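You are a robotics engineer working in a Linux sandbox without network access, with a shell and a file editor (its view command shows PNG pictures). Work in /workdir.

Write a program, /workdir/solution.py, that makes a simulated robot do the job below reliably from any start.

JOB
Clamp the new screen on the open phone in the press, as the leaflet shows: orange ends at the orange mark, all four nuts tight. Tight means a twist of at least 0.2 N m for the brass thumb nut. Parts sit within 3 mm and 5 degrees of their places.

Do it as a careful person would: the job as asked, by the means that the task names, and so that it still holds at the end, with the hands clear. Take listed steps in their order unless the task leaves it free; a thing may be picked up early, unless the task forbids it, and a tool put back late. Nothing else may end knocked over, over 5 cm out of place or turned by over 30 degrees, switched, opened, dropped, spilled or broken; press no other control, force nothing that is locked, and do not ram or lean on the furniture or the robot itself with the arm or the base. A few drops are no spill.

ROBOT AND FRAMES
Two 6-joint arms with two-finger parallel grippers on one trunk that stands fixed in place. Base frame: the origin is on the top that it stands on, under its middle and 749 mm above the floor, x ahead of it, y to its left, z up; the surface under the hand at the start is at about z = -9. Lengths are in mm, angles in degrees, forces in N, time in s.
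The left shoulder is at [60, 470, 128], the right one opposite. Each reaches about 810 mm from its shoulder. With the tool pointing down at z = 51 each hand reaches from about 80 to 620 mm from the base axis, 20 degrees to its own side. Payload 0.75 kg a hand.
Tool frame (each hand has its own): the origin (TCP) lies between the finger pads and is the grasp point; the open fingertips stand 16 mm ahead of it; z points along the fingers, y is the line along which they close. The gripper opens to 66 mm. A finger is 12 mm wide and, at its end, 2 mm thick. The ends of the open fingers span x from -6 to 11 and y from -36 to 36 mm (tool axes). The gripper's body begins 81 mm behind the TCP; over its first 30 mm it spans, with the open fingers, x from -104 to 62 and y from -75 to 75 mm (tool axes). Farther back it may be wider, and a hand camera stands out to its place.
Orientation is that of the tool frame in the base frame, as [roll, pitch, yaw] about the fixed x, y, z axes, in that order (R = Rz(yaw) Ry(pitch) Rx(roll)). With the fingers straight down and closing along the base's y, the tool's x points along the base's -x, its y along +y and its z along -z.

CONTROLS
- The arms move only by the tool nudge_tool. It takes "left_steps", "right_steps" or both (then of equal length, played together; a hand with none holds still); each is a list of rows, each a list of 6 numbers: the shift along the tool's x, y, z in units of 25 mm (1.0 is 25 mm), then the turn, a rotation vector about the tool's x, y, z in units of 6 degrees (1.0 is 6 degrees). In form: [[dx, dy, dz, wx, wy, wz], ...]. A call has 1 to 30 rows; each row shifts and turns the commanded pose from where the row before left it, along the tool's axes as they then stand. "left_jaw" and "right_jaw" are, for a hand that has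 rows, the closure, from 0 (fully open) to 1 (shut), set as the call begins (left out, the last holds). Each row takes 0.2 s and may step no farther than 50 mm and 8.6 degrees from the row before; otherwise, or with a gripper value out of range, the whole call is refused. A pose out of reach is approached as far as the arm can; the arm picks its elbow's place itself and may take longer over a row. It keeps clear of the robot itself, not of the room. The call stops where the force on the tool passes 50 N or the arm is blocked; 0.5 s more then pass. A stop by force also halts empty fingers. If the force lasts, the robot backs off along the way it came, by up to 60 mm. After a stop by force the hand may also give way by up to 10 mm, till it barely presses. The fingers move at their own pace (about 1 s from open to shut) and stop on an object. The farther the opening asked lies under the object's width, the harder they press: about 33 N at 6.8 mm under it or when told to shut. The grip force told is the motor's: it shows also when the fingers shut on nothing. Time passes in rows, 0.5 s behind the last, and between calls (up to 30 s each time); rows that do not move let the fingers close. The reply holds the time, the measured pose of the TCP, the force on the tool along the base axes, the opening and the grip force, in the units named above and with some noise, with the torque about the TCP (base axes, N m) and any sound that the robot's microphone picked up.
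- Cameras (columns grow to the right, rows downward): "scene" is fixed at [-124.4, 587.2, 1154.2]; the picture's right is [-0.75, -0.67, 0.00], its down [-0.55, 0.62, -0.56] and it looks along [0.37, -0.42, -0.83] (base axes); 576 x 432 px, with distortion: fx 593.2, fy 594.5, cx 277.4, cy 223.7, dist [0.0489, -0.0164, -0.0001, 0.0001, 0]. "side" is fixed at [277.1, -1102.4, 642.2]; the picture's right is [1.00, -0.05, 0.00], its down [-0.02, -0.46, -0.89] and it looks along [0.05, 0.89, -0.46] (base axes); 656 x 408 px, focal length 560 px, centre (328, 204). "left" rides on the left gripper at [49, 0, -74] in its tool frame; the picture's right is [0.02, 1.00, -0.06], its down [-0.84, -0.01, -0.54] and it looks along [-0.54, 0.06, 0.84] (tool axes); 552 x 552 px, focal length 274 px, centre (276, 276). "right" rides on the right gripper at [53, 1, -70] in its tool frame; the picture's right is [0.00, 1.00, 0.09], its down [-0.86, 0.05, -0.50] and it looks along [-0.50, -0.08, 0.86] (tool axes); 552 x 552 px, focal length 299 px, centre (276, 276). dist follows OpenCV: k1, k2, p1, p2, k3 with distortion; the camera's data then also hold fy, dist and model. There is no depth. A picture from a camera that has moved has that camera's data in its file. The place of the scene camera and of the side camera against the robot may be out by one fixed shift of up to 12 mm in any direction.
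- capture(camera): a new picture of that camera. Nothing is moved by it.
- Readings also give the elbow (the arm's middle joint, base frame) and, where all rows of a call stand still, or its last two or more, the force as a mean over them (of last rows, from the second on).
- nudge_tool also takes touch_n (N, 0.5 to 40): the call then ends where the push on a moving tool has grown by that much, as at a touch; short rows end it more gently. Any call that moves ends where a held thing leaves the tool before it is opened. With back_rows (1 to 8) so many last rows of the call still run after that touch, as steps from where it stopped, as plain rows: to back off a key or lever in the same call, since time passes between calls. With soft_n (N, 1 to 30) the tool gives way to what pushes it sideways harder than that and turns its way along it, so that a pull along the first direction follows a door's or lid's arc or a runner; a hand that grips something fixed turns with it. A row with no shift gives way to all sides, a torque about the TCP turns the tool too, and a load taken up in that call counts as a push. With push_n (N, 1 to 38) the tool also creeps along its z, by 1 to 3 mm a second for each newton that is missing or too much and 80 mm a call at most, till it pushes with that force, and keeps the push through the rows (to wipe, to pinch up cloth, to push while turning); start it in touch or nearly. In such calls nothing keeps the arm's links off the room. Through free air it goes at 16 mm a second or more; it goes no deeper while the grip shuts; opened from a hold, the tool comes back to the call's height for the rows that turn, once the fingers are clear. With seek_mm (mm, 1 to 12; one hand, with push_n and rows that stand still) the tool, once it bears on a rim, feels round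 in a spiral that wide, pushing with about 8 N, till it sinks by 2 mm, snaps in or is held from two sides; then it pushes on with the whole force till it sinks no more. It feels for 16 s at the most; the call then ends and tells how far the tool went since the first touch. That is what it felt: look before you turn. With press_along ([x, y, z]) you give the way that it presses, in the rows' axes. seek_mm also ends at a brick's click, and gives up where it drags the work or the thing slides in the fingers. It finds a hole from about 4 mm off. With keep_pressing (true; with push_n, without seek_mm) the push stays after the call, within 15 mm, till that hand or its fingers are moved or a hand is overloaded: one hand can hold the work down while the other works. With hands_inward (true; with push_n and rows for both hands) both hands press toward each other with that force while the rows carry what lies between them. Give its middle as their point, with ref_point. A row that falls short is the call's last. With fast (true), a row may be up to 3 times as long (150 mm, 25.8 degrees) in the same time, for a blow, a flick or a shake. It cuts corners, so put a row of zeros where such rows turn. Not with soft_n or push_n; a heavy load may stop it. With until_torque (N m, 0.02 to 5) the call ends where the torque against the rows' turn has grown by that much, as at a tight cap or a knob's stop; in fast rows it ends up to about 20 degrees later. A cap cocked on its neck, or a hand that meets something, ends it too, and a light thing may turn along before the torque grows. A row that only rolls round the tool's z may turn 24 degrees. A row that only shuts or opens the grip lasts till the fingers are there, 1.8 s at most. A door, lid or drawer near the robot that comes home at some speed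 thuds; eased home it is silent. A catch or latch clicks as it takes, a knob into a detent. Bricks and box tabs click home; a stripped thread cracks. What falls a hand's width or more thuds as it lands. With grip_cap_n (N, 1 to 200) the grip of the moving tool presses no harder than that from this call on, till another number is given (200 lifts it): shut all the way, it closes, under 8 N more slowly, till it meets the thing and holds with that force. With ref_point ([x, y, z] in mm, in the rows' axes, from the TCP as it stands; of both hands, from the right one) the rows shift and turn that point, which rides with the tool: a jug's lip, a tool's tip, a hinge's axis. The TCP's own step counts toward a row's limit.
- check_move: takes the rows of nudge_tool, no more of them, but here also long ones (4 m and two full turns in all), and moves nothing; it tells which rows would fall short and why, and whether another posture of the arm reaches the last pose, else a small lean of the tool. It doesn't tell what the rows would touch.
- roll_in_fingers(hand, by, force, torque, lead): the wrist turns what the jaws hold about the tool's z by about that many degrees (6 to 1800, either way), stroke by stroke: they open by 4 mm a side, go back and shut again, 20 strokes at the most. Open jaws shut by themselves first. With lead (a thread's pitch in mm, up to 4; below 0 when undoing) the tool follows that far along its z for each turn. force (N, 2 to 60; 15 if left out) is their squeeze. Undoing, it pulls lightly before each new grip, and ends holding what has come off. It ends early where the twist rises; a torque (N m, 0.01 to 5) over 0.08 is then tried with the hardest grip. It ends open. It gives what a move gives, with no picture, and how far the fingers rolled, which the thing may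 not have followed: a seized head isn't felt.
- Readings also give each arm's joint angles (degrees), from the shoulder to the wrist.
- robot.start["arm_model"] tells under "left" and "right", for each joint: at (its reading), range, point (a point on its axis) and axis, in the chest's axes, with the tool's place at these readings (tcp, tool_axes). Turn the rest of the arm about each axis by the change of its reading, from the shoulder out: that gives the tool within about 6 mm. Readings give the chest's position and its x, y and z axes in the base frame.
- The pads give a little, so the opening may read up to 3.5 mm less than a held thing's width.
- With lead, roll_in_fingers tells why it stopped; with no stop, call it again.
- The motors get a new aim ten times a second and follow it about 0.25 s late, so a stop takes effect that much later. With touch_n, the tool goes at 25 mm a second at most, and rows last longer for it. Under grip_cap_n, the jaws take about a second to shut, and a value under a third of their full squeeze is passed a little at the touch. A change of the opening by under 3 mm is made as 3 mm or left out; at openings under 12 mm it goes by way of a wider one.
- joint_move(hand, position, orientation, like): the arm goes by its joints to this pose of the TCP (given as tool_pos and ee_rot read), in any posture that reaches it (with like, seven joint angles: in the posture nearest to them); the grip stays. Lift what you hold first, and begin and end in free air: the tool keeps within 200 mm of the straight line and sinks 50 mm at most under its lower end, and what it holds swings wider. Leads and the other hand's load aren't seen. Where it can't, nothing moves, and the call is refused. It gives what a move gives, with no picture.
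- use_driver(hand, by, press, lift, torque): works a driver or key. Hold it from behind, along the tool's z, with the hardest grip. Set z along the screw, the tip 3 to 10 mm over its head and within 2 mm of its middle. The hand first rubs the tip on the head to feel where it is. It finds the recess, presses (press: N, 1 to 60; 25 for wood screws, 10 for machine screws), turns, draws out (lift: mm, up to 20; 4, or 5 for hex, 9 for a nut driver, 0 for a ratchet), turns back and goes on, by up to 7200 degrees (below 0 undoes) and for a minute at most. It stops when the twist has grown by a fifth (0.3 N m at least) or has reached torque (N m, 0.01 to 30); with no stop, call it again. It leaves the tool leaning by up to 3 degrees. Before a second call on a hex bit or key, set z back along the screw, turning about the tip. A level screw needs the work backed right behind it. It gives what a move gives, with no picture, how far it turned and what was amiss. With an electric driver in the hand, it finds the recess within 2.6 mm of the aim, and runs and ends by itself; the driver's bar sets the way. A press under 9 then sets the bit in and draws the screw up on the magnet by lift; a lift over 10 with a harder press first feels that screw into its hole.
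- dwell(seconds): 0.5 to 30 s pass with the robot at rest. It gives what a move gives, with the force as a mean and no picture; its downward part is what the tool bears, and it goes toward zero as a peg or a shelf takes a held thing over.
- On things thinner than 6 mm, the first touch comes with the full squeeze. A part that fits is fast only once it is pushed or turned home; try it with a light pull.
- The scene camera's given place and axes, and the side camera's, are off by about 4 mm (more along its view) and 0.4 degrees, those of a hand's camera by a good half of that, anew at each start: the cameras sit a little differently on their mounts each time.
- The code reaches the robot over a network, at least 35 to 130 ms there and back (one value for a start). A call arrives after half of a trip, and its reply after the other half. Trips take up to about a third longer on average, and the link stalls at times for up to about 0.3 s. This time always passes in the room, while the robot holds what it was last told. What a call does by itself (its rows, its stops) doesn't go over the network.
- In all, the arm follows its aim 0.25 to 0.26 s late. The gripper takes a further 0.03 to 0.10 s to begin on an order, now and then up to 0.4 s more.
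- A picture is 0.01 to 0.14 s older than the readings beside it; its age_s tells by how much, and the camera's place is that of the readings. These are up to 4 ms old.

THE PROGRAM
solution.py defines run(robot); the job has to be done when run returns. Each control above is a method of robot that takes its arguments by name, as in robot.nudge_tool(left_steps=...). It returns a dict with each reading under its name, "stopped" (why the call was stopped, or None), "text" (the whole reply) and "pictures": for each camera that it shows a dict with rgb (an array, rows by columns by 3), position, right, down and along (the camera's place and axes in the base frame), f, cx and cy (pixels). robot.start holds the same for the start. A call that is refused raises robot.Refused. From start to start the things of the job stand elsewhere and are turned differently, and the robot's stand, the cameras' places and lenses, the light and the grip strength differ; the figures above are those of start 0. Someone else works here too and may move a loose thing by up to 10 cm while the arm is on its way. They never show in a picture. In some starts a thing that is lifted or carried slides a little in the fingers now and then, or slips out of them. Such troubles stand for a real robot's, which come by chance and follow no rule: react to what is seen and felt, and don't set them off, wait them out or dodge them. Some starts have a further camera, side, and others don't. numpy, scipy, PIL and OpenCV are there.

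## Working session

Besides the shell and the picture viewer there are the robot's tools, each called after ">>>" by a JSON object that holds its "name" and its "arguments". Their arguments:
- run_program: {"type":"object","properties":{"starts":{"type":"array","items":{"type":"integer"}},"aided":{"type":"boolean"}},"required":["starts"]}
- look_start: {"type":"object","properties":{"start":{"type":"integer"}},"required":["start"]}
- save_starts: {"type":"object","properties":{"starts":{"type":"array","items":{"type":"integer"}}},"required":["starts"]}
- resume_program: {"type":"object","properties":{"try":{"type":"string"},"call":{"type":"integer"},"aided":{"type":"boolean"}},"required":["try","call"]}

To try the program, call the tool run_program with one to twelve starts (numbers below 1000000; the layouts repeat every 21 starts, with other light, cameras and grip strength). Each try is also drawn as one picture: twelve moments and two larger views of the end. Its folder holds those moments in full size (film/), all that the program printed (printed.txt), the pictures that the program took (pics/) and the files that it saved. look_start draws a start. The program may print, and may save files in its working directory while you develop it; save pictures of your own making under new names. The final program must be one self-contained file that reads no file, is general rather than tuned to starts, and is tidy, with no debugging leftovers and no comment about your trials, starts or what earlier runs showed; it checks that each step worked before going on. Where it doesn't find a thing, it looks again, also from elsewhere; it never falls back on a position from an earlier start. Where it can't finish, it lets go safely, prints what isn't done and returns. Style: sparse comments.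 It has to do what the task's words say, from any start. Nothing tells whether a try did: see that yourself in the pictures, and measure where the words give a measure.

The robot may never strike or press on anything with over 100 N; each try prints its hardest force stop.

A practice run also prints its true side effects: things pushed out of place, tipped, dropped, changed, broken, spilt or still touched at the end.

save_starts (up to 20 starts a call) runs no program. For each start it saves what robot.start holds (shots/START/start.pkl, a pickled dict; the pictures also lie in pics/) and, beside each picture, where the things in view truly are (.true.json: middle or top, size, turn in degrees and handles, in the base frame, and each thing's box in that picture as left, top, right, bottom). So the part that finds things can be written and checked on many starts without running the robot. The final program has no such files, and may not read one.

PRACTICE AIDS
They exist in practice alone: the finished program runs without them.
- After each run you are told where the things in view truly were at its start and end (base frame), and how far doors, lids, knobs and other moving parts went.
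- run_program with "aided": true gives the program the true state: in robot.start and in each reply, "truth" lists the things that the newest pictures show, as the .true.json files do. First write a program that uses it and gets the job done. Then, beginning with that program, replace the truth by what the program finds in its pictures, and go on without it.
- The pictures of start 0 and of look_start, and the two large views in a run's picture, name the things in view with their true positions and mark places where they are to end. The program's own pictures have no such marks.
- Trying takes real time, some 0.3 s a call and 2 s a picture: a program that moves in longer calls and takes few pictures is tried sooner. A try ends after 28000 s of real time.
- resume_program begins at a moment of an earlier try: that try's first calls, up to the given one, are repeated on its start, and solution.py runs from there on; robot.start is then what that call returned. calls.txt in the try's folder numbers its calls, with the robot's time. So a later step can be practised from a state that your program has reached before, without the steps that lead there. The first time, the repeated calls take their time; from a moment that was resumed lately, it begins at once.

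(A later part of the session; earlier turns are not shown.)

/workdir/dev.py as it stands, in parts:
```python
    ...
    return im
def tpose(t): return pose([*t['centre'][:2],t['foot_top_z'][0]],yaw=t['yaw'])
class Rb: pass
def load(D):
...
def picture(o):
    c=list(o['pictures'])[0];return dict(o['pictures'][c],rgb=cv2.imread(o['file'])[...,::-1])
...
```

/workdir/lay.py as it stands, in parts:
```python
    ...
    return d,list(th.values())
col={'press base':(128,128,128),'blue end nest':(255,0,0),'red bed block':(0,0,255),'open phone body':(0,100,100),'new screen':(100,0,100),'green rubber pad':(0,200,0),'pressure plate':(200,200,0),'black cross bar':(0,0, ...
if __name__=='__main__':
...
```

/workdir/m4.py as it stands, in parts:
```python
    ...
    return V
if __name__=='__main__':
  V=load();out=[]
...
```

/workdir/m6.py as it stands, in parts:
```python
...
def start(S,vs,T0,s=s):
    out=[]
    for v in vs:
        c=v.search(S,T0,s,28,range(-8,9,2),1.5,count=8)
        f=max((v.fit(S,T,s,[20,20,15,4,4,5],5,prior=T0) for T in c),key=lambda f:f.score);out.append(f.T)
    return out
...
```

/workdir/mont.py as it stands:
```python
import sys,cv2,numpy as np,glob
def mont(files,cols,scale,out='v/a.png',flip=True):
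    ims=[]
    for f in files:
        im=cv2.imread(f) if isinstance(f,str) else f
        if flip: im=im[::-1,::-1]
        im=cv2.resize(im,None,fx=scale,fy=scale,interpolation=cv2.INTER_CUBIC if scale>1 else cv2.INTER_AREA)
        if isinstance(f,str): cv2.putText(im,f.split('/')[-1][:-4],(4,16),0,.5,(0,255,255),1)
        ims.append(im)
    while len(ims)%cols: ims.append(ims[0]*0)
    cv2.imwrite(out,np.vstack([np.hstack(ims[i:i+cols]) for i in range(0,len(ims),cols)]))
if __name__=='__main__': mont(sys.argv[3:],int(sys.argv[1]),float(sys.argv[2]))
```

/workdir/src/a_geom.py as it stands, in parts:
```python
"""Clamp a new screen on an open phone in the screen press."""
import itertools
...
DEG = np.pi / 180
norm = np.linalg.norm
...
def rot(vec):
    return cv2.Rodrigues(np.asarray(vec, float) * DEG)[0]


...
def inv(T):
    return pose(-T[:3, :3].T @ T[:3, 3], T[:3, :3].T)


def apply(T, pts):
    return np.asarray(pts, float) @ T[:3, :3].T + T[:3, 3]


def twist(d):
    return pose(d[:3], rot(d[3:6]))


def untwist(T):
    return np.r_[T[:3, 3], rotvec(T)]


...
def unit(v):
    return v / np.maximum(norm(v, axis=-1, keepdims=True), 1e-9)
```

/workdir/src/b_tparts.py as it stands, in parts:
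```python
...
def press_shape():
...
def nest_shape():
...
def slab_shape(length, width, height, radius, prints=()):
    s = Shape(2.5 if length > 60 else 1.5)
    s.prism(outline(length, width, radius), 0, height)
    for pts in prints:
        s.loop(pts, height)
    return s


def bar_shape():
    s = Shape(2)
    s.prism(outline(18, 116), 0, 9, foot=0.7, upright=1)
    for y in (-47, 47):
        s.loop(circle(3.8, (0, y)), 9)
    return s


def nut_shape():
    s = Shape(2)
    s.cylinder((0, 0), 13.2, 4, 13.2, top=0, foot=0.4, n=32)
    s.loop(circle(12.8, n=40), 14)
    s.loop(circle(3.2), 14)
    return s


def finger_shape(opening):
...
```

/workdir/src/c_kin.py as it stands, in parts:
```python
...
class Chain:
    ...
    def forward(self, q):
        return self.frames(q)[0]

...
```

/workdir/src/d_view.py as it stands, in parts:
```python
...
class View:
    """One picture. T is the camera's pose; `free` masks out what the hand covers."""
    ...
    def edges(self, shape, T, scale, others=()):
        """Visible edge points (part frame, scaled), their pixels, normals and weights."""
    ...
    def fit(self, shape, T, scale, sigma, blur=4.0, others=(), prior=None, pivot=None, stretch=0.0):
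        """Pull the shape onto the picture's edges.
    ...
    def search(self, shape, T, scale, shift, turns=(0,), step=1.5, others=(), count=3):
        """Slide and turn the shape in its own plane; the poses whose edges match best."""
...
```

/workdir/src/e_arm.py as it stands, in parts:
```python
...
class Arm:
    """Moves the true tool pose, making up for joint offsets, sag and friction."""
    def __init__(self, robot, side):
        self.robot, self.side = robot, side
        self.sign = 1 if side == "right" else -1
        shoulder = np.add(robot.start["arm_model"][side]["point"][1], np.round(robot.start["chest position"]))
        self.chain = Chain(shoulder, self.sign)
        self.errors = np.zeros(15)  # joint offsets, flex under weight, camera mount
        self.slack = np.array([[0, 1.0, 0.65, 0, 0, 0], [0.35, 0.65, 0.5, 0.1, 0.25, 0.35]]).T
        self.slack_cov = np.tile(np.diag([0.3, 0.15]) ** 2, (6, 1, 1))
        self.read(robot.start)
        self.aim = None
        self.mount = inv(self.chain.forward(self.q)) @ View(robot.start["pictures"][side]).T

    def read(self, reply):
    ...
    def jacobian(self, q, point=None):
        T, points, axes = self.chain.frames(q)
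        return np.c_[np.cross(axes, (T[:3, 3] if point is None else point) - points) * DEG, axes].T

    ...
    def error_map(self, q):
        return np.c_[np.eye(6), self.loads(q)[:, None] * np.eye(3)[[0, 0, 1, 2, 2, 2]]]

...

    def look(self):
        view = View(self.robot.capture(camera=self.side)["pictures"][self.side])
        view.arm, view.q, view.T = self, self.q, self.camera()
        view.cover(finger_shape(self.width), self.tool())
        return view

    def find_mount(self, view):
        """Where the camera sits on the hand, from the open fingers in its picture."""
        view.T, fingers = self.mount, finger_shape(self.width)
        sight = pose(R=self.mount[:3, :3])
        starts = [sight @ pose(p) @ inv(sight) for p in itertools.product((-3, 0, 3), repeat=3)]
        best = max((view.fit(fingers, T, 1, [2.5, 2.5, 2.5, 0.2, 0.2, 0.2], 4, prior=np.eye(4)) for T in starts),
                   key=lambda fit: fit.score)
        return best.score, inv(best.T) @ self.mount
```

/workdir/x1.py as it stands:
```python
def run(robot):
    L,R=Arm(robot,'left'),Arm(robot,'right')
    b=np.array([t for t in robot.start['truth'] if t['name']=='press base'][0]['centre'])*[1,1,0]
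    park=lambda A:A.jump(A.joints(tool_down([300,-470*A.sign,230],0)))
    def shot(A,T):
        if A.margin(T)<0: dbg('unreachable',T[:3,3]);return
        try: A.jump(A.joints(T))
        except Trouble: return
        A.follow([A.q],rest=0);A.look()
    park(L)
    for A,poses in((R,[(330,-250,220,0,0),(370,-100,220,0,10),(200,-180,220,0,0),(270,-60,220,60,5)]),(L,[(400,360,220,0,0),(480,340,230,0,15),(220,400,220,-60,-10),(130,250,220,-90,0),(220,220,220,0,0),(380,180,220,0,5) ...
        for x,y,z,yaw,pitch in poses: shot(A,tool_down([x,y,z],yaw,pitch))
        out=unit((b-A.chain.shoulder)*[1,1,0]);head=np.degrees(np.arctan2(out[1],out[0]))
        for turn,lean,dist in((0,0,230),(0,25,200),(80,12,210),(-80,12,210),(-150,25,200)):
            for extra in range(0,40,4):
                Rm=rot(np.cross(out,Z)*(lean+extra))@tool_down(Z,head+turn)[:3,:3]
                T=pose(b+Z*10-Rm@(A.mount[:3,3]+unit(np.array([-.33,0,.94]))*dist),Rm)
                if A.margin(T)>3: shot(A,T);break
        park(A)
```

View /workdir/v/a.png

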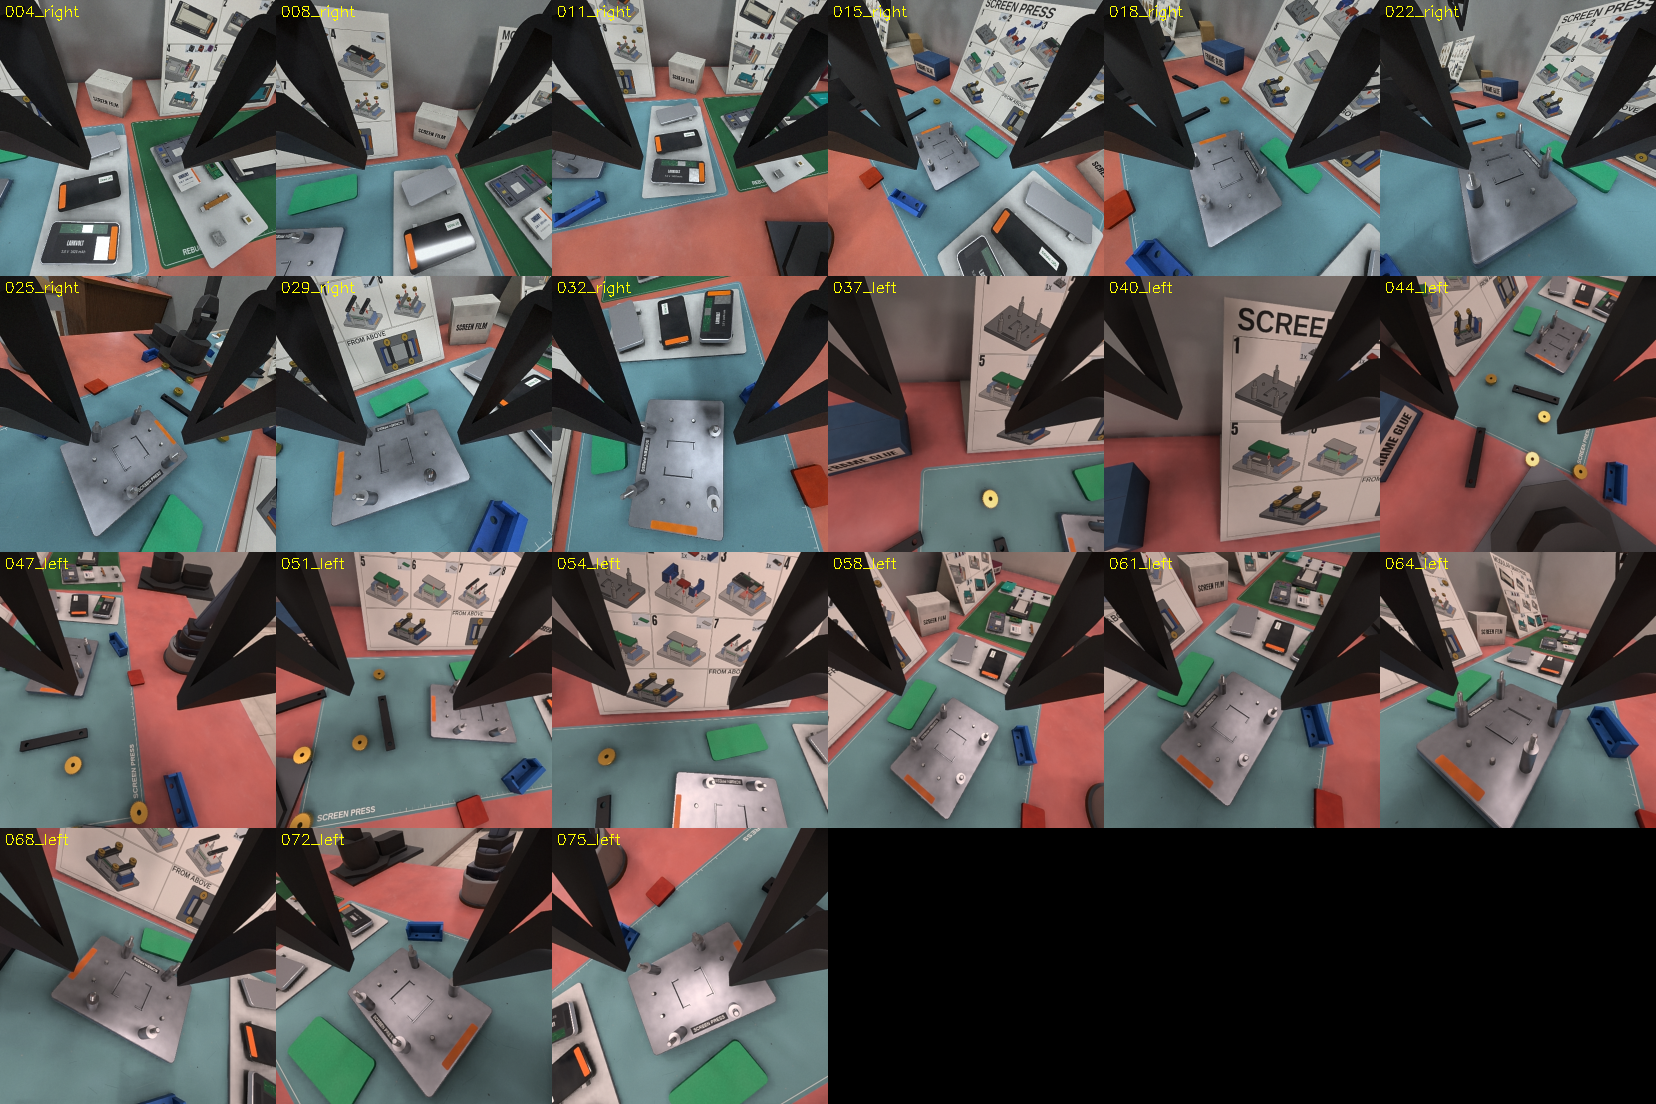

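```bash
cd /workdir && cat > src/f_world.py <<'EOF'
# ---------------------------------------------------------------- calibration

class Spot:
    """Where a part lies flat: x, y, height over the table (unscaled) and yaw."""

    def __init__(self, x, y, lift, yaw, doubt=0.05):
        self.value = np.array([x, y, lift, yaw], float)
        self.prior, self.sigma = self.value.copy(), np.array([30, 30, doubt, 30])


class Sighting:
    NOISE = np.diag([0.25, 0.25, 0.25, 0.15, 0.15, 0.15]) ** 2

    def __init__(self, spot, view, fit):
        self.spot, self.arm, self.q = spot, view.arm, view.q
        self.seen, self.scale = inv(view.T) @ fit.T, fit.scale
        self.info = np.linalg.solve(np.eye(6) + fit.info @ self.NOISE, fit.info)


class World:
    """Solves for the arms' errors, the table's height, the kit's size and the spots together."""

    def __init__(self, arms):
        self.arms, self.sightings = arms, []
        self.table, self.scale = -5.0, 1.0

    def pose(self, spot):
        x, y, lift, yaw = spot.value
        return pose([x, y, self.table + lift * self.scale], yaw=yaw)

    def residual(self, sighting):
        """A sighting's miss, and its change with the arm's errors, table and scale, and the spot."""
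        arm, camera = sighting.arm, sighting.arm.camera(sighting.q)
        seen = camera @ pose(sighting.seen[:3, 3] * self.scale / sighting.scale, sighting.seen[:3, :3])
        ray, spread = seen[:3, 3] - camera[:3, 3], arm.error_map(sighting.q)
        J = np.zeros((6, 21))
        J[:, :9] = -arm.jacobian(sighting.q + spread @ arm.errors[:9], seen[:3, 3]) @ spread
        J[:3, 9:12] = J[3:, 12:15] = -camera[:3, :3]
        J[:3, 12:15] = -np.cross(camera[:3, :3].T, ray).T * DEG
        J[:3, 16] = Z * sighting.spot.value[2] - ray / self.scale
        J[2, 15] = J[0, 17] = J[1, 18] = J[5, 20] = 1
        J[2, 19] = self.scale
        return untwist(inv(seen) @ self.pose(sighting.spot)), np.kron(np.eye(2), seen[:3, :3].T) @ J

    def solve(self, rounds=4):
        spots = list(dict.fromkeys(s.spot for s in self.sightings))
        prior = np.concatenate([np.zeros(30), [-5, 1]] + [s.prior for s in spots])
        sigma = np.concatenate([a.sigma for a in self.arms] + [[8, 0.06]] + [s.sigma for s in spots])
        for left in range(rounds, 0, -1):
            x = np.concatenate([a.errors for a in self.arms] + [[self.table, self.scale]] + [s.value for s in spots])
            H, g = np.diag(sigma ** -2), (x - prior) / sigma ** 2
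            for s in self.sightings:
                r, J = self.residual(s)
                at = np.r_[15 * self.arms.index(s.arm) + np.arange(15), 30, 31, 32 + 4 * spots.index(s.spot) + np.arange(4)]
                s.misfit = r @ s.info @ r
                JW = J.T @ s.info / (1 + s.misfit / (10 * 6 ** max(0, left - 2)))
                H[np.ix_(at, at)] += JW @ J
                g[at] += JW @ r
            x -= np.linalg.solve(H, g)
            self.arms[0].errors, self.arms[1].errors, (self.table, self.scale) = x[:15], x[15:30], x[30:32]
            for spot, value in zip(spots, x[32:].reshape(-1, 4)):
                spot.value = value
        self.cov = np.linalg.inv(H)


EOF
python3 - <<'EOF'
import re
p='/workdir/src/e_arm.py';s=open(p).read()
s=s.replace('''        self.mount = inv(self.chain.forward(self.q)) @ View(robot.start["pictures"][side]).T
''','''        self.sigma = np.array([2.0] * 6 + [1.0] * 3 + [2.5] * 3 + [0.25] * 3)
        self.find_mount(View(robot.start["pictures"][side]))
''')
s=s.replace('''        view.T, fingers = self.mount, finger_shape(self.width)
''','''        self.mount = view.T = inv(self.chain.forward(self.q)) @ view.T
        fingers = finger_shape(self.width)
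''')
s=s.replace('''        return best.score, inv(best.T) @ self.mount
''','''        if best.score > 0.6:
            self.mount = inv(best.T) @ self.mount
            self.sigma[9:12] = 0.5
''')
s=s.replace('''    def look(self):
        view = View(self.robot.capture(camera=self.side)["pictures"][self.side])
''','''    def look(self, reply=None):
        view = View((reply or self.robot.capture(camera=self.side))["pictures"][self.side])
''')
open(p,'w').write(s)
EOF
cat >> dev.py <<'EOF'
def replay(D):
    """arms, list of (view, truth)"""
    r,calls=load(D);arms=[Arm(r,'left'),Arm(r,'right')];views=[]
    for n,kw,o in calls:
        if isinstance(o,str): continue
        if n=='capture':
            if kw['camera'] not in('left','right') or 'file' not in o: continue
            A=arms[kw['camera']=='right'];v=A.look({'pictures':{A.side:picture(o)}});v.truth=o.get('truth');v.file=o['file'];v.width=A.width;views.append(v)
        elif 'left_tool_pos' in o:
            for A in arms: A.read(o)
    return r,arms,views
LAY,SC=pickle.load(open('/workdir/layouts.pkl','rb'))
DS=['runs/006_start3']+[f'runs/010_start{k}' for k in (1,4,5,7,8,10,13,15,16,18)]
EOF
cat > c1.py <<'EOF'
from dev import *
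SH={'press base':press_shape(),'blue end nest':nest_shape(),'red bed block':slab_shape(44,36,8,3),'open phone body':slab_shape(124,58,7,8),'new screen':slab_shape(124,58,2.8,8),'green rubber pad':slab_shape(123,57,8,6.6),'pressure plate':slab_shape(123.3,57.4,6,6.6),'black cross bar':bar_shape(),'brass thumb nut':nut_shape()}
def calib(D,verbose=False):
    k=int(D.split('start')[1])%21
    r,arms,views=replay(D);W=World(arms);TR=[t for t in LAY[k] if t['name'] in SH]
    tz=[t for t in r.start['truth'] if t['name']=='press base'][0]['foot_top_z'][0]
    for t in TR: t['spot']=Spot(*t['centre'][:2],*((11.5,t['yaw'],2) if t['name'] in('open phone body','new screen','pressure plate') else (0,t['yaw'])))
    b=[t for t in TR if t['name']=='press base'][0];S=SH['press base'];W.scale=SC[k]
    for v in views[4:9]+views[-5:]:
        v.T=v.arm.camera(v.q);T=W.pose(b['spot'])
        fs=[v.fit(S,c,W.scale,[5,5,8,4,4,4],4) for c in v.search(S,T,W.scale,30,range(-8,9,2),2,count=6)]
        if not fs: continue
        f=max(fs,key=lambda f:f.score);f=v.fit(S,f.T,W.scale,[5,5,8,4,4,4],2)
        if verbose: print(v.file,f.score,f.count)
        if f.score>.45: W.sightings.append(Sighting(b['spot'],v,f));W.solve()
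    print(D,'base only',len(W.sightings),'table',round(W.table-tz,2),'scale',round(W.scale/SC[k],4),b['spot'].value-b['spot'].prior,np.array([s.misfit for s in W.sightings]))
    for v in views:
        for t in TR:
            if t is b: continue
            v.T=v.arm.camera(v.q);S=SH[t['name']];T=W.pose(t['spot'])
            if len(v.edges(S,T,W.scale)[0])<30: continue
            fs=[v.fit(S,c,W.scale,[5,5,5,4,4,4],2.5) for c in v.search(S,T,W.scale,6,(0,),1,count=2)]
            f=max(fs,key=lambda f:f.score);f=v.fit(S,f.T,W.scale,[25,25,25,14,14,14],1.2)
            if f.score>.5: s=Sighting(t['spot'],v,f);s.t=t;s.v=v;s.f=f;W.sightings.append(s)
    W.solve(6)
    print('  all',len(W.sightings),'table',round(W.table-tz,2),'scale',round(W.scale/SC[k],4),'misfit',np.percentile([s.misfit for s in W.sightings],[25,50,75,90]))
    for A in arms: print('  ',A.errors)
    print('  ',np.sqrt(np.diag(W.cov))[:15])
    print(np.array([t['spot'].value-t['spot'].prior for t in TR]).T)
    for v in views: v.T=v.arm.camera(v.q)
    return W,views,TR
if __name__=='__main__':
    for D in DS[:5]: t=time.time();calib(D);print(time.time()-t)
EOF
python3 c1.py
```

```text
runs/006_start3 base only 10 table -0.86 scale 1.0094 [-1.66 -3.14  0.   -0.68] [0.64 1.36 1.08 0.81 1.08 0.52 1.58 1.2  0.47 1.81]
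  all 131 table -0.77 scale 1.005 misfit [ 2.64  5.49 19.47 44.58]
   [ 0.53  0.17  0.13 -0.78  0.39 -1.25 -0.02 -0.11 -0.17 -0.76 -0.16  0.32  0.05  0.26  0.37]
   [ 0.73  1.35  0.1  -3.56  2.35  1.12 -0.36 -0.91 -0.34 -0.08  0.18 -0.1  -0.07 -0.    0.04]
   [0.05 0.14 0.37 0.03 0.15 0.24 0.08 0.39 0.14 0.27 0.3  0.42 0.05 0.13 0.2 ]
[[-3.5  -2.15 -2.23 -2.84 -5.25 -2.74 -3.94 -5.72 -4.08 -2.23 -3.25 -2.74 -2.69 -3.37]
 [-1.24 -2.3  -0.38 -0.77 -3.31 -1.26 -1.6   0.63 -0.58 -0.67 -0.87 -0.77 -0.42 -1.57]
 [ 0.06 -0.    0.01 -0.   -4.88 -5.07 -0.04 -1.89 -0.03 -0.    0.    0.01  0.   -0.01]
 [-0.65 -0.93  0.04 -0.3  -0.22 -0.46  0.1  -0.29 -0.38  0.03 -8.04 -0.87  2.13 -9.36]]
5.328470468521118
runs/010_start1 base only 10 table 2.98 scale 1.011 [-3.32 -3.47  0.   -1.21] [0.57 4.94 3.22 2.21 1.29 0.28 1.07 1.62 0.95 1.32]
  all 118 table 2.57 scale 0.9993 misfit [ 2.66  5.35 14.53 35.3 ]
   [ 0.09 -0.47  0.49  1.76 -1.17 -1.06  0.05 -0.22 -0.16 -0.37  0.36  0.06  0.06  0.15  0.19]
   [-1.29 -0.4   0.32  1.64  2.21 -3.1   0.11 -0.02 -0.2   0.5   0.52  0.5   0.12 -0.22 -0.36]
   [0.05 0.14 0.39 0.03 0.13 0.24 0.09 0.39 0.16 0.28 0.29 0.41 0.05 0.12 0.21]
[[-1.22 -2.36  1.73 -0.81 -4.4  -5.31 -2.38 -5.14  0.09  1.44  0.93  1.79  0.28  2.02]
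 [-2.55 -1.55 -0.06 -0.94 -3.78 -3.55 -5.16 -4.52 -2.84 -3.66 -2.9  -1.06 -4.36 -2.04]
 [ 0.09 -0.02  0.   -0.02 -1.64 -0.75 -0.02 -2.92 -0.02  0.   -0.    0.   -0.01  0.  ]
 [-0.83 -0.61 -0.81 -0.78 -1.05 -1.08 -0.19 -0.14 -0.5   0.44 -5.62 -6.21  1.75  5.93]]
5.176968097686768
runs/010_start4 base only 10 table 5.57 scale 1.0086 [-1.34 -0.17  0.   -1.13] [0.36 2.97 1.75 1.53 1.36 0.85 3.51 1.18 1.64 1.3 ]
  all 136 table 4.87 scale 1.0022 misfit [ 2.46  7.26 20.57 40.93]
   [ 1.39  0.09 -0.07 -2.6  -1.02 -0.87  0.15 -0.58 -0.25 -0.36  0.51 -0.3  -0.1   0.07  0.16]
   [-1.4  -0.89 -0.07  2.71  2.05 -4.55  0.08 -0.29 -0.21 -0.17  0.03  0.19 -0.01 -0.04 -0.07]
   [0.05 0.15 0.35 0.03 0.13 0.23 0.08 0.37 0.14 0.27 0.29 0.4  0.04 0.13 0.19]
[[  1.19   3.48   5.49   2.46  -0.12  -1.92   1.75  -1.45   0.99   2.97   2.48   4.13   4.35   4.68]
 [  0.05  -2.65  -1.69  -0.66  -2.26  -1.63  -2.29   1.46  -1.83  -2.8   -0.07  -0.08  -1.13  -0.34]
 [  0.08   0.02  -0.    -0.01  -1.13  -0.65  -0.01  -1.75  -0.03  -0.    -0.02  -0.01  -0.01  -0.01]
 [ -0.36  -0.83  -0.41  -0.14  -0.62  -0.29  -0.78  -0.72  -0.39  -1.22 -20.24   0.99   9.24  -3.99]]
5.358622074127197
runs/010_start5 base only 10 table 3.96 scale 1.0094 [-5.28 -2.53 -0.   -0.46] [0.72 1.79 1.37 1.73 1.02 0.5  0.61 2.09 0.73 0.71]
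  all 132 table 3.17 scale 1.0025 misfit [ 1.55  3.6  13.5  35.62]
   [-0.39  0.33  0.41  0.53  2.34 -1.81 -0.14 -1.16 -0.25  0.07  0.12  0.59  0.1  -0.14 -0.08]
   [ 1.21  0.59 -0.45 -3.37  0.8  -1.3  -0.38 -0.03 -0.03  0.43 -0.31 -0.04  0.03 -0.13 -0.25]
   [0.05 0.13 0.34 0.03 0.13 0.24 0.08 0.35 0.13 0.25 0.28 0.39 0.04 0.13 0.2 ]
[[ -3.22  -3.95  -4.21  -5.26  -2.6   -1.86  -3.58  -2.53  -5.03  -3.65  -4.3   -4.91  -4.61  -4.09]
 [ -0.95  -0.47   0.9    0.58  -2.74  -1.31  -0.14  -0.     0.1   -0.35  -1.09  -0.8   -0.91  -0.13]
 [  0.06   0.     0.01   0.01  -2.43  -3.4   -0.03  -2.82  -0.01  -0.01  -0.01   0.    -0.01  -0.01]
 [ -0.22   0.54  -0.21   0.54   0.11   0.06   0.36   0.53   0.35   0.17  22.67  -3.69 -16.42  -7.26]]
5.336297273635864
runs/010_start7 base only 10 table 7.19 scale 1.0045 [ 4.6  -1.03  0.   -1.38] [0.47 2.04 0.93 1.11 0.9  3.64 1.38 1.2  1.98 1.11]
  all 134 table 4.06 scale 1.0033 misfit [ 3.31  7.8  17.74 36.76]
   [ 1.44  0.58 -0.38 -3.36 -1.1  -0.24 -0.12 -0.26  0.13 -0.15 -0.65 -0.44 -0.33 -0.07 -0.03]
   [-0.27 -0.41 -0.07  0.38  0.02 -1.92 -0.12  0.11 -0.13 -0.12  0.09 -0.19 -0.    0.03  0.02]
   [0.05 0.15 0.38 0.03 0.15 0.23 0.08 0.4  0.16 0.31 0.31 0.4  0.05 0.14 0.19]
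[[  1.6    1.68   3.47   1.44  -1.44  -0.52   1.46  -0.13   0.65   2.26   3.08   3.46   3.12   3.05]
 [ -0.49   1.81  -0.87  -1.47  -1.85  -1.26  -1.56  -2.6   -1.66  -1.5   -0.06   1.74  -1.03  -0.34]
 [  0.09   0.01   0.    -0.04   0.59  -1.06  -0.01  -1.45  -0.01  -0.02  -0.01   0.    -0.01  -0.01]
 [ -0.78  -0.89  -0.3   -0.88  -0.91  -0.34   0.06  -0.88   0.01  -0.95  -6.15  -0.62  -8.44 -16.85]]
5.043348789215088
```

```bash
cd /workdir && cat > c2.py <<'EOF'
from c1 import *
out=[]
for D in DS:
    W,views,TR=calib(D)
    r,calls=load(D)
    tz=[t for t in r.start['truth'] if t['name']=='press base'][0]['foot_top_z'][0]
    b=[t for t in TR if t['name']=='press base'][0]
    rows=[]
    for s in W.sightings:
        t=getattr(s,'t',b);vi=[i for i,v in enumerate(views) if v.q is s.q][0]
        rows.append(dict(name=t['name'],ti=[id(u) for u in TR].index(id(t)),truth=s.spot.prior,arm=W.arms.index(s.arm),q=s.q,seen=s.seen,scale=s.scale,info=s.info,vi=vi,misfit=s.misfit,r=W.residual(s)[0],score=s.f.score if hasattr(s,'f') else 1,count=s.f.count if hasattr(s,'f') else 100))
    out.append(dict(D=D,tz=tz,rows=rows,mounts=[a.mount for a in W.arms],sh=[a.chain.shoulder for a in W.arms],s=SC[int(D.split('start')[1])%21]))
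pickle.dump(out,open('c2.pkl','wb'))
EOF
python3 c2.py >/dev/null; cat > c3.py <<'EOF'
from dev import *
out=pickle.load(open('c2.pkl','rb'))
rows=[r for o in out for r in o['rows']]
for n in dict.fromkeys(r['name'] for r in rows):
    R=[r for r in rows if r['name']==n]
    e=np.array([r['seen'][:3,:3]@r['r'][:3] for r in R]);ray=np.array([r['seen'][:3,3] for r in R])
    al=(e*unit(ray)).sum(1);lat=norm(e-al[:,None]*unit(ray),axis=1)
    print(f'{n:18}',len(R),'misfit',np.percentile([r['misfit'] for r in R],[25,50,75,90]),'along%',np.percentile(100*al/norm(ray,axis=1),[10,50,90]),'lat',np.percentile(lat,[50,90]),'score',np.percentile([r['score'] for r in R],[10,50]))
EOF
python3 c3.py
```

```text
press base         110 misfit [ 8.36 13.7  22.01 30.08] along% [0.21 0.45 0.86] lat [0.68 1.16] score [1. 1.]
open phone body    107 misfit [ 12.84  31.82  73.36 150.99] along% [-4.5  -1.74  3.51] lat [1.97 5.32] score [0.7  0.82]
new screen         127 misfit [ 5.46 12.53 43.79 99.81] along% [-2.33 -0.42  1.63] lat [1.25 3.74] score [0.68 0.81]
green rubber pad   179 misfit [ 2.4   4.18  9.04 16.61] along% [-4.43 -0.93  0.15] lat [0.78 3.9 ] score [0.76 0.87]
pressure plate     112 misfit [ 16.04  31.39  63.3  112.43] along% [-1.87  1.8   5.21] lat [1.77 5.57] score [0.57 0.71]
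black cross bar    225 misfit [ 3.39  8.15 17.49 33.12] along% [-6.22 -2.04  1.71] lat [1.04 3.33] score [0.7  0.81]
blue end nest      199 misfit [ 1.19  2.44  4.99 12.71] along% [-2.54 -0.51  0.63] lat [0.62 1.74] score [0.57 0.73]
red bed block      103 misfit [ 2.77  4.58  7.91 14.19] along% [-3.48 -1.54  0.26] lat [0.54 1.3 ] score [0.72 0.85]
brass thumb nut    265 misfit [1.53 2.53 4.57 7.64] along% [-0.93  1.35  3.87] lat [0.59 1.18] score [0.64 0.77]
```

```bash
cd /workdir && cat > c4.py <<'EOF'
from dev import *
from scipy.optimize import least_squares
out=pickle.load(open('c2.pkl','rb'))
H={'blue end nest':15,'red bed block':8,'green rubber pad':8,'black cross bar':9,'brass thumb nut':14}
class A0(Arm):
    def __init__(s,sh,sign): s.chain=Chain(sh,sign)
def run(o,groups):
    arms=[A0(o['sh'][0],-1),A0(o['sh'][1],1)]
    r,calls=load(o['D']);dirs=[];lastq={k:np.delete(r.start[k+'_joint angles'],2) for k in('left','right')};way={k:np.zeros(6) for k in lastq}
    for n,kw,c in calls:
        if n=='capture': dirs.append(way[kw['camera']].copy())
        elif not isinstance(c,str):
            for k in lastq:
                q=np.delete(c[k+'_joint angles'],2);way[k]=np.where(abs(q-lastq[k])>1,np.sign(q-lastq[k]),way[k]);lastq[k]=q
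    G=dict(off=[2]*6,flex=[1]*3,mt=[.5]*3,mr=[.25]*3,sh=[5]*3,tilt=[1]*2,back=[.5]*6,tool=[5]*3,f=[.02])
    G={k:v for k,v in G.items() if k in groups};sig=np.r_[np.tile(np.concatenate(list(G.values())),2),.3,.3,.3,.3,.003];n=(len(sig)-5)//2
    rows=[r for r in o['rows'] if r['name']=='press base' or (r['name'] in H and r['misfit']<20 and r['score']>.65 and norm(r['seen'][:3,3])<420)]
    Q={r['vi']:(r['arm'],r['q'],arms[r['arm']].error_map(r['q'])) for r in rows}
    def unpack(x):
        P=[]
        for a in (0,1):
            p={k:np.zeros(m) for k,m in dict(off=6,flex=3,mt=3,mr=3,sh=3,tilt=2,back=6,tool=3,f=1).items()};i=a*n
            for k,v in G.items(): p[k]=x[i:i+len(v)];i+=len(v)
            P.append(p)
        return P
    for r in rows:
        if r['name']=='press base': r['L']=np.linalg.cholesky((r['info']+r['info'].T)/2).T
    def res(x,split=False):
        P=unpack(x*sig);e=(x*sig)[-5:];C={};s=o['s']*(1+e[4])
        for vi,(a,q,E) in Q.items():
            p=P[a];S=pose(o['sh'][a]);C[vi]=S@pose(p['sh'],rot([*p['tilt'],0]))@inv(S)@arms[a].chain.forward(q+E@np.r_[p['off'],p['flex']]+p['back']*dirs[vi])@pose(p['tool'])@o['mounts'][a]@twist(np.r_[p['mt'],p['mr']])
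        B=[];O=[]
        for r in rows:
            t=r['truth']
            if r['name']=='press base':
                B.append(r['L']@untwist(inv(C[r['vi']]@pose(r['seen'][:3,3]*s/r['scale']*[1,1,1+P[r['arm']]['f'][0]],r['seen'][:3,:3]))@pose([t[0]+e[0],t[1]+e[1],o['tz']+e[2]],yaw=t[3]+e[3])))
            else:
                h=H[r['name']];p=apply(inv(C[r['vi']]),[t[0],t[1],o['tz']+e[2]+h*s]);m=apply(r['seen'],[0,0,h*r['scale']])*[1,1,1+P[r['arm']]['f'][0]]
                O.append((p-unit(m)*norm(p))/.6)
        if split: return np.concatenate(B),np.concatenate(O),x
        return np.concatenate(B+O+[x])
    x=least_squares(res,np.zeros(len(sig)),loss='soft_l1',f_scale=2,max_nfev=8).x
    B,O,_=res(x,True);print(o['D'],groups[4:],'base',round(B@B/len(B),2),'other',round(np.median(abs(O))*.6,2),'prior',round(x@x,1),x[-5:])
    return unpack(x*sig)
b=['off','flex','mt','mr']
if __name__=='__main__':
  for o in out[1:4]:
    for ex in ([],['sh'],['tilt'],['back'],['tool'],['f']):
        P=run(o,b+ex)
        if ex: print('     ',P[0][ex[0]],P[1][ex[0]])
        else:
            for p in P: print('     ',*[p[k] for k in b])
EOF
python3 c4.py
```

```text
runs/010_start1 [] base 1.59 other 0.49 prior 11.1 [ 0.17  0.19  0.04 -0.47  0.91]
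      [-0.28 -0.5   0.78  1.77 -1.38 -0.89] [ 0.08 -0.03 -0.43] [-0.01 -0.08 -0.01] [0.03 0.09 0.07]
      [-1.38  0.82 -0.25  1.72  1.98 -4.01] [-0.33 -0.   -0.36] [-0.2   0.09  0.12] [-0.05 -0.18 -0.16]
runs/010_start1 ['sh'] base 1.72 other 0.35 prior 11.7 [ 0.08  0.15  0.02 -0.34  0.8 ]
      [-4.11  1.61 -1.88] [ 4.62  0.32 -0.02]
runs/010_start1 ['tilt'] base 4.09 other 0.46 prior 5.6 [-0.04  0.02  0.01 -0.12  0.12]
      [0.01 0.2 ] [0.05 0.05]
runs/010_start1 ['back'] base 2.24 other 0.43 prior 11.3 [ 0.07  0.16  0.05 -0.38  0.77]
      [ 0.02 -0.01  0.03  0.06  0.02 -0.05] [ 0.02 -0.02  0.   -0.01 -0.14  0.02]
runs/010_start1 ['tool'] base 2.05 other 0.51 prior 11.5 [ 0.21  0.34  0.01 -0.46  1.03]
      [ 0.29 -0.2   0.84] [-0.72 -1.05  1.97]
runs/010_start1 ['f'] base 1.73 other 0.5 prior 11.2 [ 0.16  0.2   0.04 -0.47  0.88]
      [-0.] [0.01]
runs/010_start4 [] base 3.94 other 0.79 prior 9.6 [-0.07  0.14  0.04 -0.08  0.14]
      [ 1.4   0.77 -0.45 -2.42 -1.12 -0.82] [-0.09 -0.02 -0.38] [0.01 0.   0.06] [-0.03  0.04  0.04]
      [-1.02 -0.56  0.48  2.24  0.7  -4.36] [-0.09  0.19 -0.11] [0.02 0.01 0.01] [-0.01  0.07 -0.03]
runs/010_start4 ['sh'] base 5.21 other 0.46 prior 12.7 [-0.07  0.09  0.03  0.01  0.16]
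      [-5.24 -1.53 -2.18] [ 2.31 -1.86 -0.32]
runs/010_start4 ['tilt'] base 19.77 other 0.92 prior 5.0 [-0.02  0.07  0.02 -0.05  0.07]
      [0.13 0.21] [0.2  0.05]
runs/010_start4 ['back'] base 12.16 other 0.86 prior 6.3 [-0.04  0.09  0.02 -0.05  0.08]
      [ 0.03 -0.06 -0.04  0.06  0.01 -0.04] [-0.02 -0.02 -0.02 -0.03  0.02  0.11]
runs/010_start4 ['tool'] base 5.86 other 0.83 prior 8.2 [-0.06  0.1   0.02 -0.08  0.08]
      [-0.48  0.01  2.51] [-0.29  0.5   0.06]
runs/010_start4 ['f'] base 8.02 other 0.89 prior 8.3 [-0.06  0.11  0.03 -0.07  0.1 ]
      [0.01] [0.]
runs/010_start5 [] base 5.03 other 0.57 prior 12.3 [ 0.55 -0.62  0.01 -1.02  1.17]
      [-0.56  0.82 -0.01  0.16  1.52 -1.97] [-0.31 -0.43  0.23] [0.29 0.17 0.09] [ 0.11 -0.23 -0.2 ]
      [ 0.36  1.71 -0.99 -2.58  0.83 -2.03] [-0.73 -0.15 -0.1 ] [ 0.19 -0.17 -0.01] [ 0.05 -0.01 -0.11]
runs/010_start5 ['sh'] base 2.07 other 0.3 prior 12.2 [ 0.44 -0.32  0.06 -1.33  0.95]
      [ 5.03  0.91 -1.63] [ 0.5   2.33 -3.67]
runs/010_start5 ['tilt'] base 3.03 other 0.47 prior 13.3 [ 0.38 -0.59  0.04 -1.17  0.55]
      [-0.06 -0.64] [-0.01 -0.31]
runs/010_start5 ['back'] base 2.53 other 0.53 prior 6.3 [ 0.05 -0.11 -0.02 -0.45  0.12]
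      [-0.02 -0.12 -0.09 -0.08 -0.01  0.  ] [ 0.01 -0.12  0.   -0.06  0.07  0.03]
runs/010_start5 ['tool'] base 7.56 other 0.55 prior 13.6 [ 0.28 -0.9  -0.01 -1.12  0.68]
      [-0.58  0.63 -2.4 ] [0.27 0.99 3.62]
runs/010_start5 ['f'] base 4.8 other 0.55 prior 12.1 [ 0.45 -0.61  0.   -1.    1.06]
      [0.] [0.]
```

```bash
cd /workdir && python3 - <<'EOF'
s=open('c4.py').read()
s=s.replace("""    x=least_squares(res,np.zeros(len(sig)),loss='soft_l1',f_scale=2,max_nfev=8).x
""","""    x=np.zeros(len(sig))
    for it in range(3):
        r0=res(x);J=np.array([(res(x+1e-3*e)-r0)/1e-3 for e in np.eye(len(x))]).T;d=x*0;w=r0*0+1
        for k in range(5):
            d=-np.linalg.solve(J.T@(J*w[:,None]),J.T@(w*r0));w=1/(1+((r0+J@d)/3)**2);w[-len(x):]=1
        x=x+d
""")
s=s.replace("for ex in ([],['sh'],['tilt'],['back'],['tool'],['f']):","for ex in ([],['sh'],['tilt'],['back'],['tool'],['f'],['sh','tilt','back','tool','f']):")
s=s.replace("if ex: print('     ',P[0][ex[0]],P[1][ex[0]])","if len(ex)==1: print('     ',P[0][ex[0]],P[1][ex[0]])").replace("for k in b])","for k in b+ex])")
open('c4.py','w').write(s)
EOF
python3 c4.py
```

```text
runs/010_start1 [] base 1.08 other 0.31 prior 26.3 [ 1.41  1.25  0.03 -0.6   2.56]
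      [-0.36 -0.86  2.14  1.83 -1.38 -0.87] [ 0.33 -1.33 -0.73] [-0.46 -0.29 -0.04] [0.02 0.15 0.21]
      [-1.22  0.76  0.13  1.42  1.99 -3.69] [-0.41 -0.38 -0.1 ] [0.13 0.35 0.21] [ 0.09 -0.19 -0.26]
runs/010_start1 ['sh'] base 0.78 other 0.22 prior 23.0 [ 1.45  1.09 -0.   -0.44  2.54]
      [-3.68  1.65 -1.12] [ 6.68 -2.    1.29]
runs/010_start1 ['tilt'] base 0.96 other 0.26 prior 28.2 [ 1.87  1.37 -0.02 -0.55  2.46]
      [0.65 0.74] [0.03 0.38]
runs/010_start1 ['back'] base 1.07 other 0.3 prior 26.2 [ 1.32  1.28  0.3  -0.56  2.57]
      [ 0.03 -0.02  0.03  0.05  0.04 -0.05] [ 0.03  0.01  0.08 -0.05 -0.02  0.09]
runs/010_start1 ['tool'] base 1.07 other 0.32 prior 25.1 [ 1.41  1.24 -0.02 -0.59  2.56]
      [ 0.3  -0.77  0.46] [-0.59  0.2  -0.1 ]
runs/010_start1 ['f'] base 1.05 other 0.32 prior 26.4 [ 1.35  1.22  0.05 -0.61  2.66]
      [-0.] [-0.]
runs/010_start1 ['sh', 'tilt', 'back', 'tool', 'f'] base 0.45 other 0.21 prior 23.7 [ 1.3   1.03  0.03 -0.37  2.68]
      [-0.59 -0.23  0.36  1.8  -0.89 -1.13] [-0.07 -0.58  0.06] [-0.01 -0.    0.01] [0.01 0.24 0.16] [-3.54  1.97 -2.79] [-0.01  0.02] [ 0.02  0.04  0.04 -0.02  0.03 -0.08] [-0.01 -0.65  0.79] [-0.]
      [-0.66  0.56  0.27  1.35  2.19 -3.23] [-0.07 -0.45 -0.54] [0.01 0.01 0.02] [ 0.22 -0.21 -0.23] [ 6.03 -1.74  0.22] [0.32 0.16] [ 0.03  0.    0.03 -0.01 -0.08  0.08] [-1.74  0.43  1.42] [-0.01]
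runs/010_start4 [] base 1.73 other 0.59 prior 38.0 [-0.54  2.06  1.54 -0.12  2.03]
      [ 1.36  0.3  -0.8  -2.35 -1.38 -0.62] [-0.1   0.78 -0.21] [-0.96 -1.1   0.6 ] [-0.22  0.13  0.36]
      [-1.22 -0.21 -0.43  2.66  1.05 -4.84] [-0.55  1.03 -0.56] [-0.2  -0.24 -0.09] [-0.09  0.   -0.04]
runs/010_start4 ['sh'] base 1.2 other 0.25 prior 21.0 [-0.08 -0.61  0.13  0.7   1.44]
      [-6.25 -1.62 -5.92] [ 2.88 -1.52 -4.67]
runs/010_start4 ['tilt'] base 2.28 other 0.5 prior 41.1 [-0.14  1.28  1.06  0.11  3.24]
      [0.09 0.63] [-0.12  0.52]
runs/010_start4 ['back'] base 1.66 other 0.49 prior 40.4 [-0.54  2.2   1.31 -0.03  2.23]
      [ 0.05 -0.1  -0.02  0.01  0.   -0.13] [-0.07 -0.03 -0.06 -0.01  0.    0.13]
runs/010_start4 ['tool'] base 1.97 other 0.52 prior 31.0 [-0.3   2.22  0.63 -0.09  1.46]
      [-0.11 -1.81 10.37] [ 0.29 -0.29  2.03]
runs/010_start4 ['f'] base 1.75 other 0.59 prior 38.9 [-0.57  2.02  1.53 -0.11  2.03]
      [0.] [0.]
runs/010_start4 ['sh', 'tilt', 'back', 'tool', 'f'] base 0.8 other 0.24 prior 19.0 [ 0.26 -0.28  0.08  0.8   0.88]
      [ 0.73 -0.26 -0.32 -2.63 -1.07 -1.01] [ 0.35 -0.35 -0.02] [-0.    0.01  0.01] [0.   0.02 0.04] [-7.02 -2.16 -5.99] [ 0.27 -0.16] [ 0.02 -0.03 -0.03 -0.02  0.01  0.02] [-0.81 -0.08  0.17] [-0.]
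      [-0.99 -0.85  0.05  2.54  0.83 -4.84] [-0.44  1.04 -0.08] [-0.   -0.02  0.02] [-0.19 -0.01 -0.11] [ 2.41 -0.1  -0.4 ] [0.16 0.44] [-0.06 -0.03 -0.07 -0.06 -0.04  0.11] [ 0.48 -0.09  2.52] [0.]
runs/010_start5 [] base 1.83 other 0.45 prior 21.4 [ 0.83 -1.44 -0.12 -1.03  1.54]
      [-0.58  0.81  0.15  0.16  1.57 -2.09] [-0.31 -0.64  0.23] [0.74 0.43 0.3 ] [ 0.2  -0.28 -0.34]
      [ 0.8   1.25 -0.65 -3.28  0.28 -1.65] [-0.63  0.2   0.1 ] [ 0.15 -0.36 -0.03] [ 0.02 -0.1  -0.15]
runs/010_start5 ['sh'] base 0.68 other 0.25 prior 18.9 [ 0.75 -1.25  0.08 -1.3   1.2 ]
      [ 5.32  0.81 -2.59] [ 1.15  0.75 -4.3 ]
runs/010_start5 ['tilt'] base 2.14 other 0.45 prior 24.6 [ 0.78 -1.05 -0.09 -1.12  0.55]
      [ 0.   -0.66] [ 0.47 -0.16]
runs/010_start5 ['back'] base 1.63 other 0.39 prior 26.5 [ 0.85 -1.49 -0.7  -1.17  1.13]
      [-0.01 -0.05 -0.11 -0.08 -0.03  0.02] [-0.   -0.08  0.   -0.09  0.04  0.02]
runs/010_start5 ['tool'] base 1.7 other 0.43 prior 18.9 [ 0.86 -1.51 -0.3  -1.05  1.37]
      [-0.69  1.2   0.36] [0.42 0.18 3.45]
runs/010_start5 ['f'] base 1.84 other 0.44 prior 20.2 [ 0.8  -1.49 -0.22 -1.02  1.52]
      [0.] [-0.]
runs/010_start5 ['sh', 'tilt', 'back', 'tool', 'f'] base 0.53 other 0.22 prior 15.6 [ 1.02 -1.04 -0.05 -1.2   1.  ]
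      [-0.18 -0.23  0.83  0.54  1.74 -1.81] [ 0.11 -0.9   0.11] [ 0.01 -0.02  0.04] [ 0.16 -0.22 -0.12] [5.22 0.75 3.22] [0.22 0.03] [ 0.01 -0.04 -0.   -0.04 -0.   -0.09] [-0.48  0.37  4.67] [0.]
      [ 0.77  0.59 -0.46 -3.23  0.28 -1.68] [-0.04 -0.09  0.22] [ 0.   -0.02  0.01] [-0.03 -0.1  -0.11] [-0.67 -0.42  0.84] [-0.12  0.1 ] [-0.01 -0.07  0.01 -0.11  0.03  0.02] [0.34 0.19 2.12] [-0.]
```

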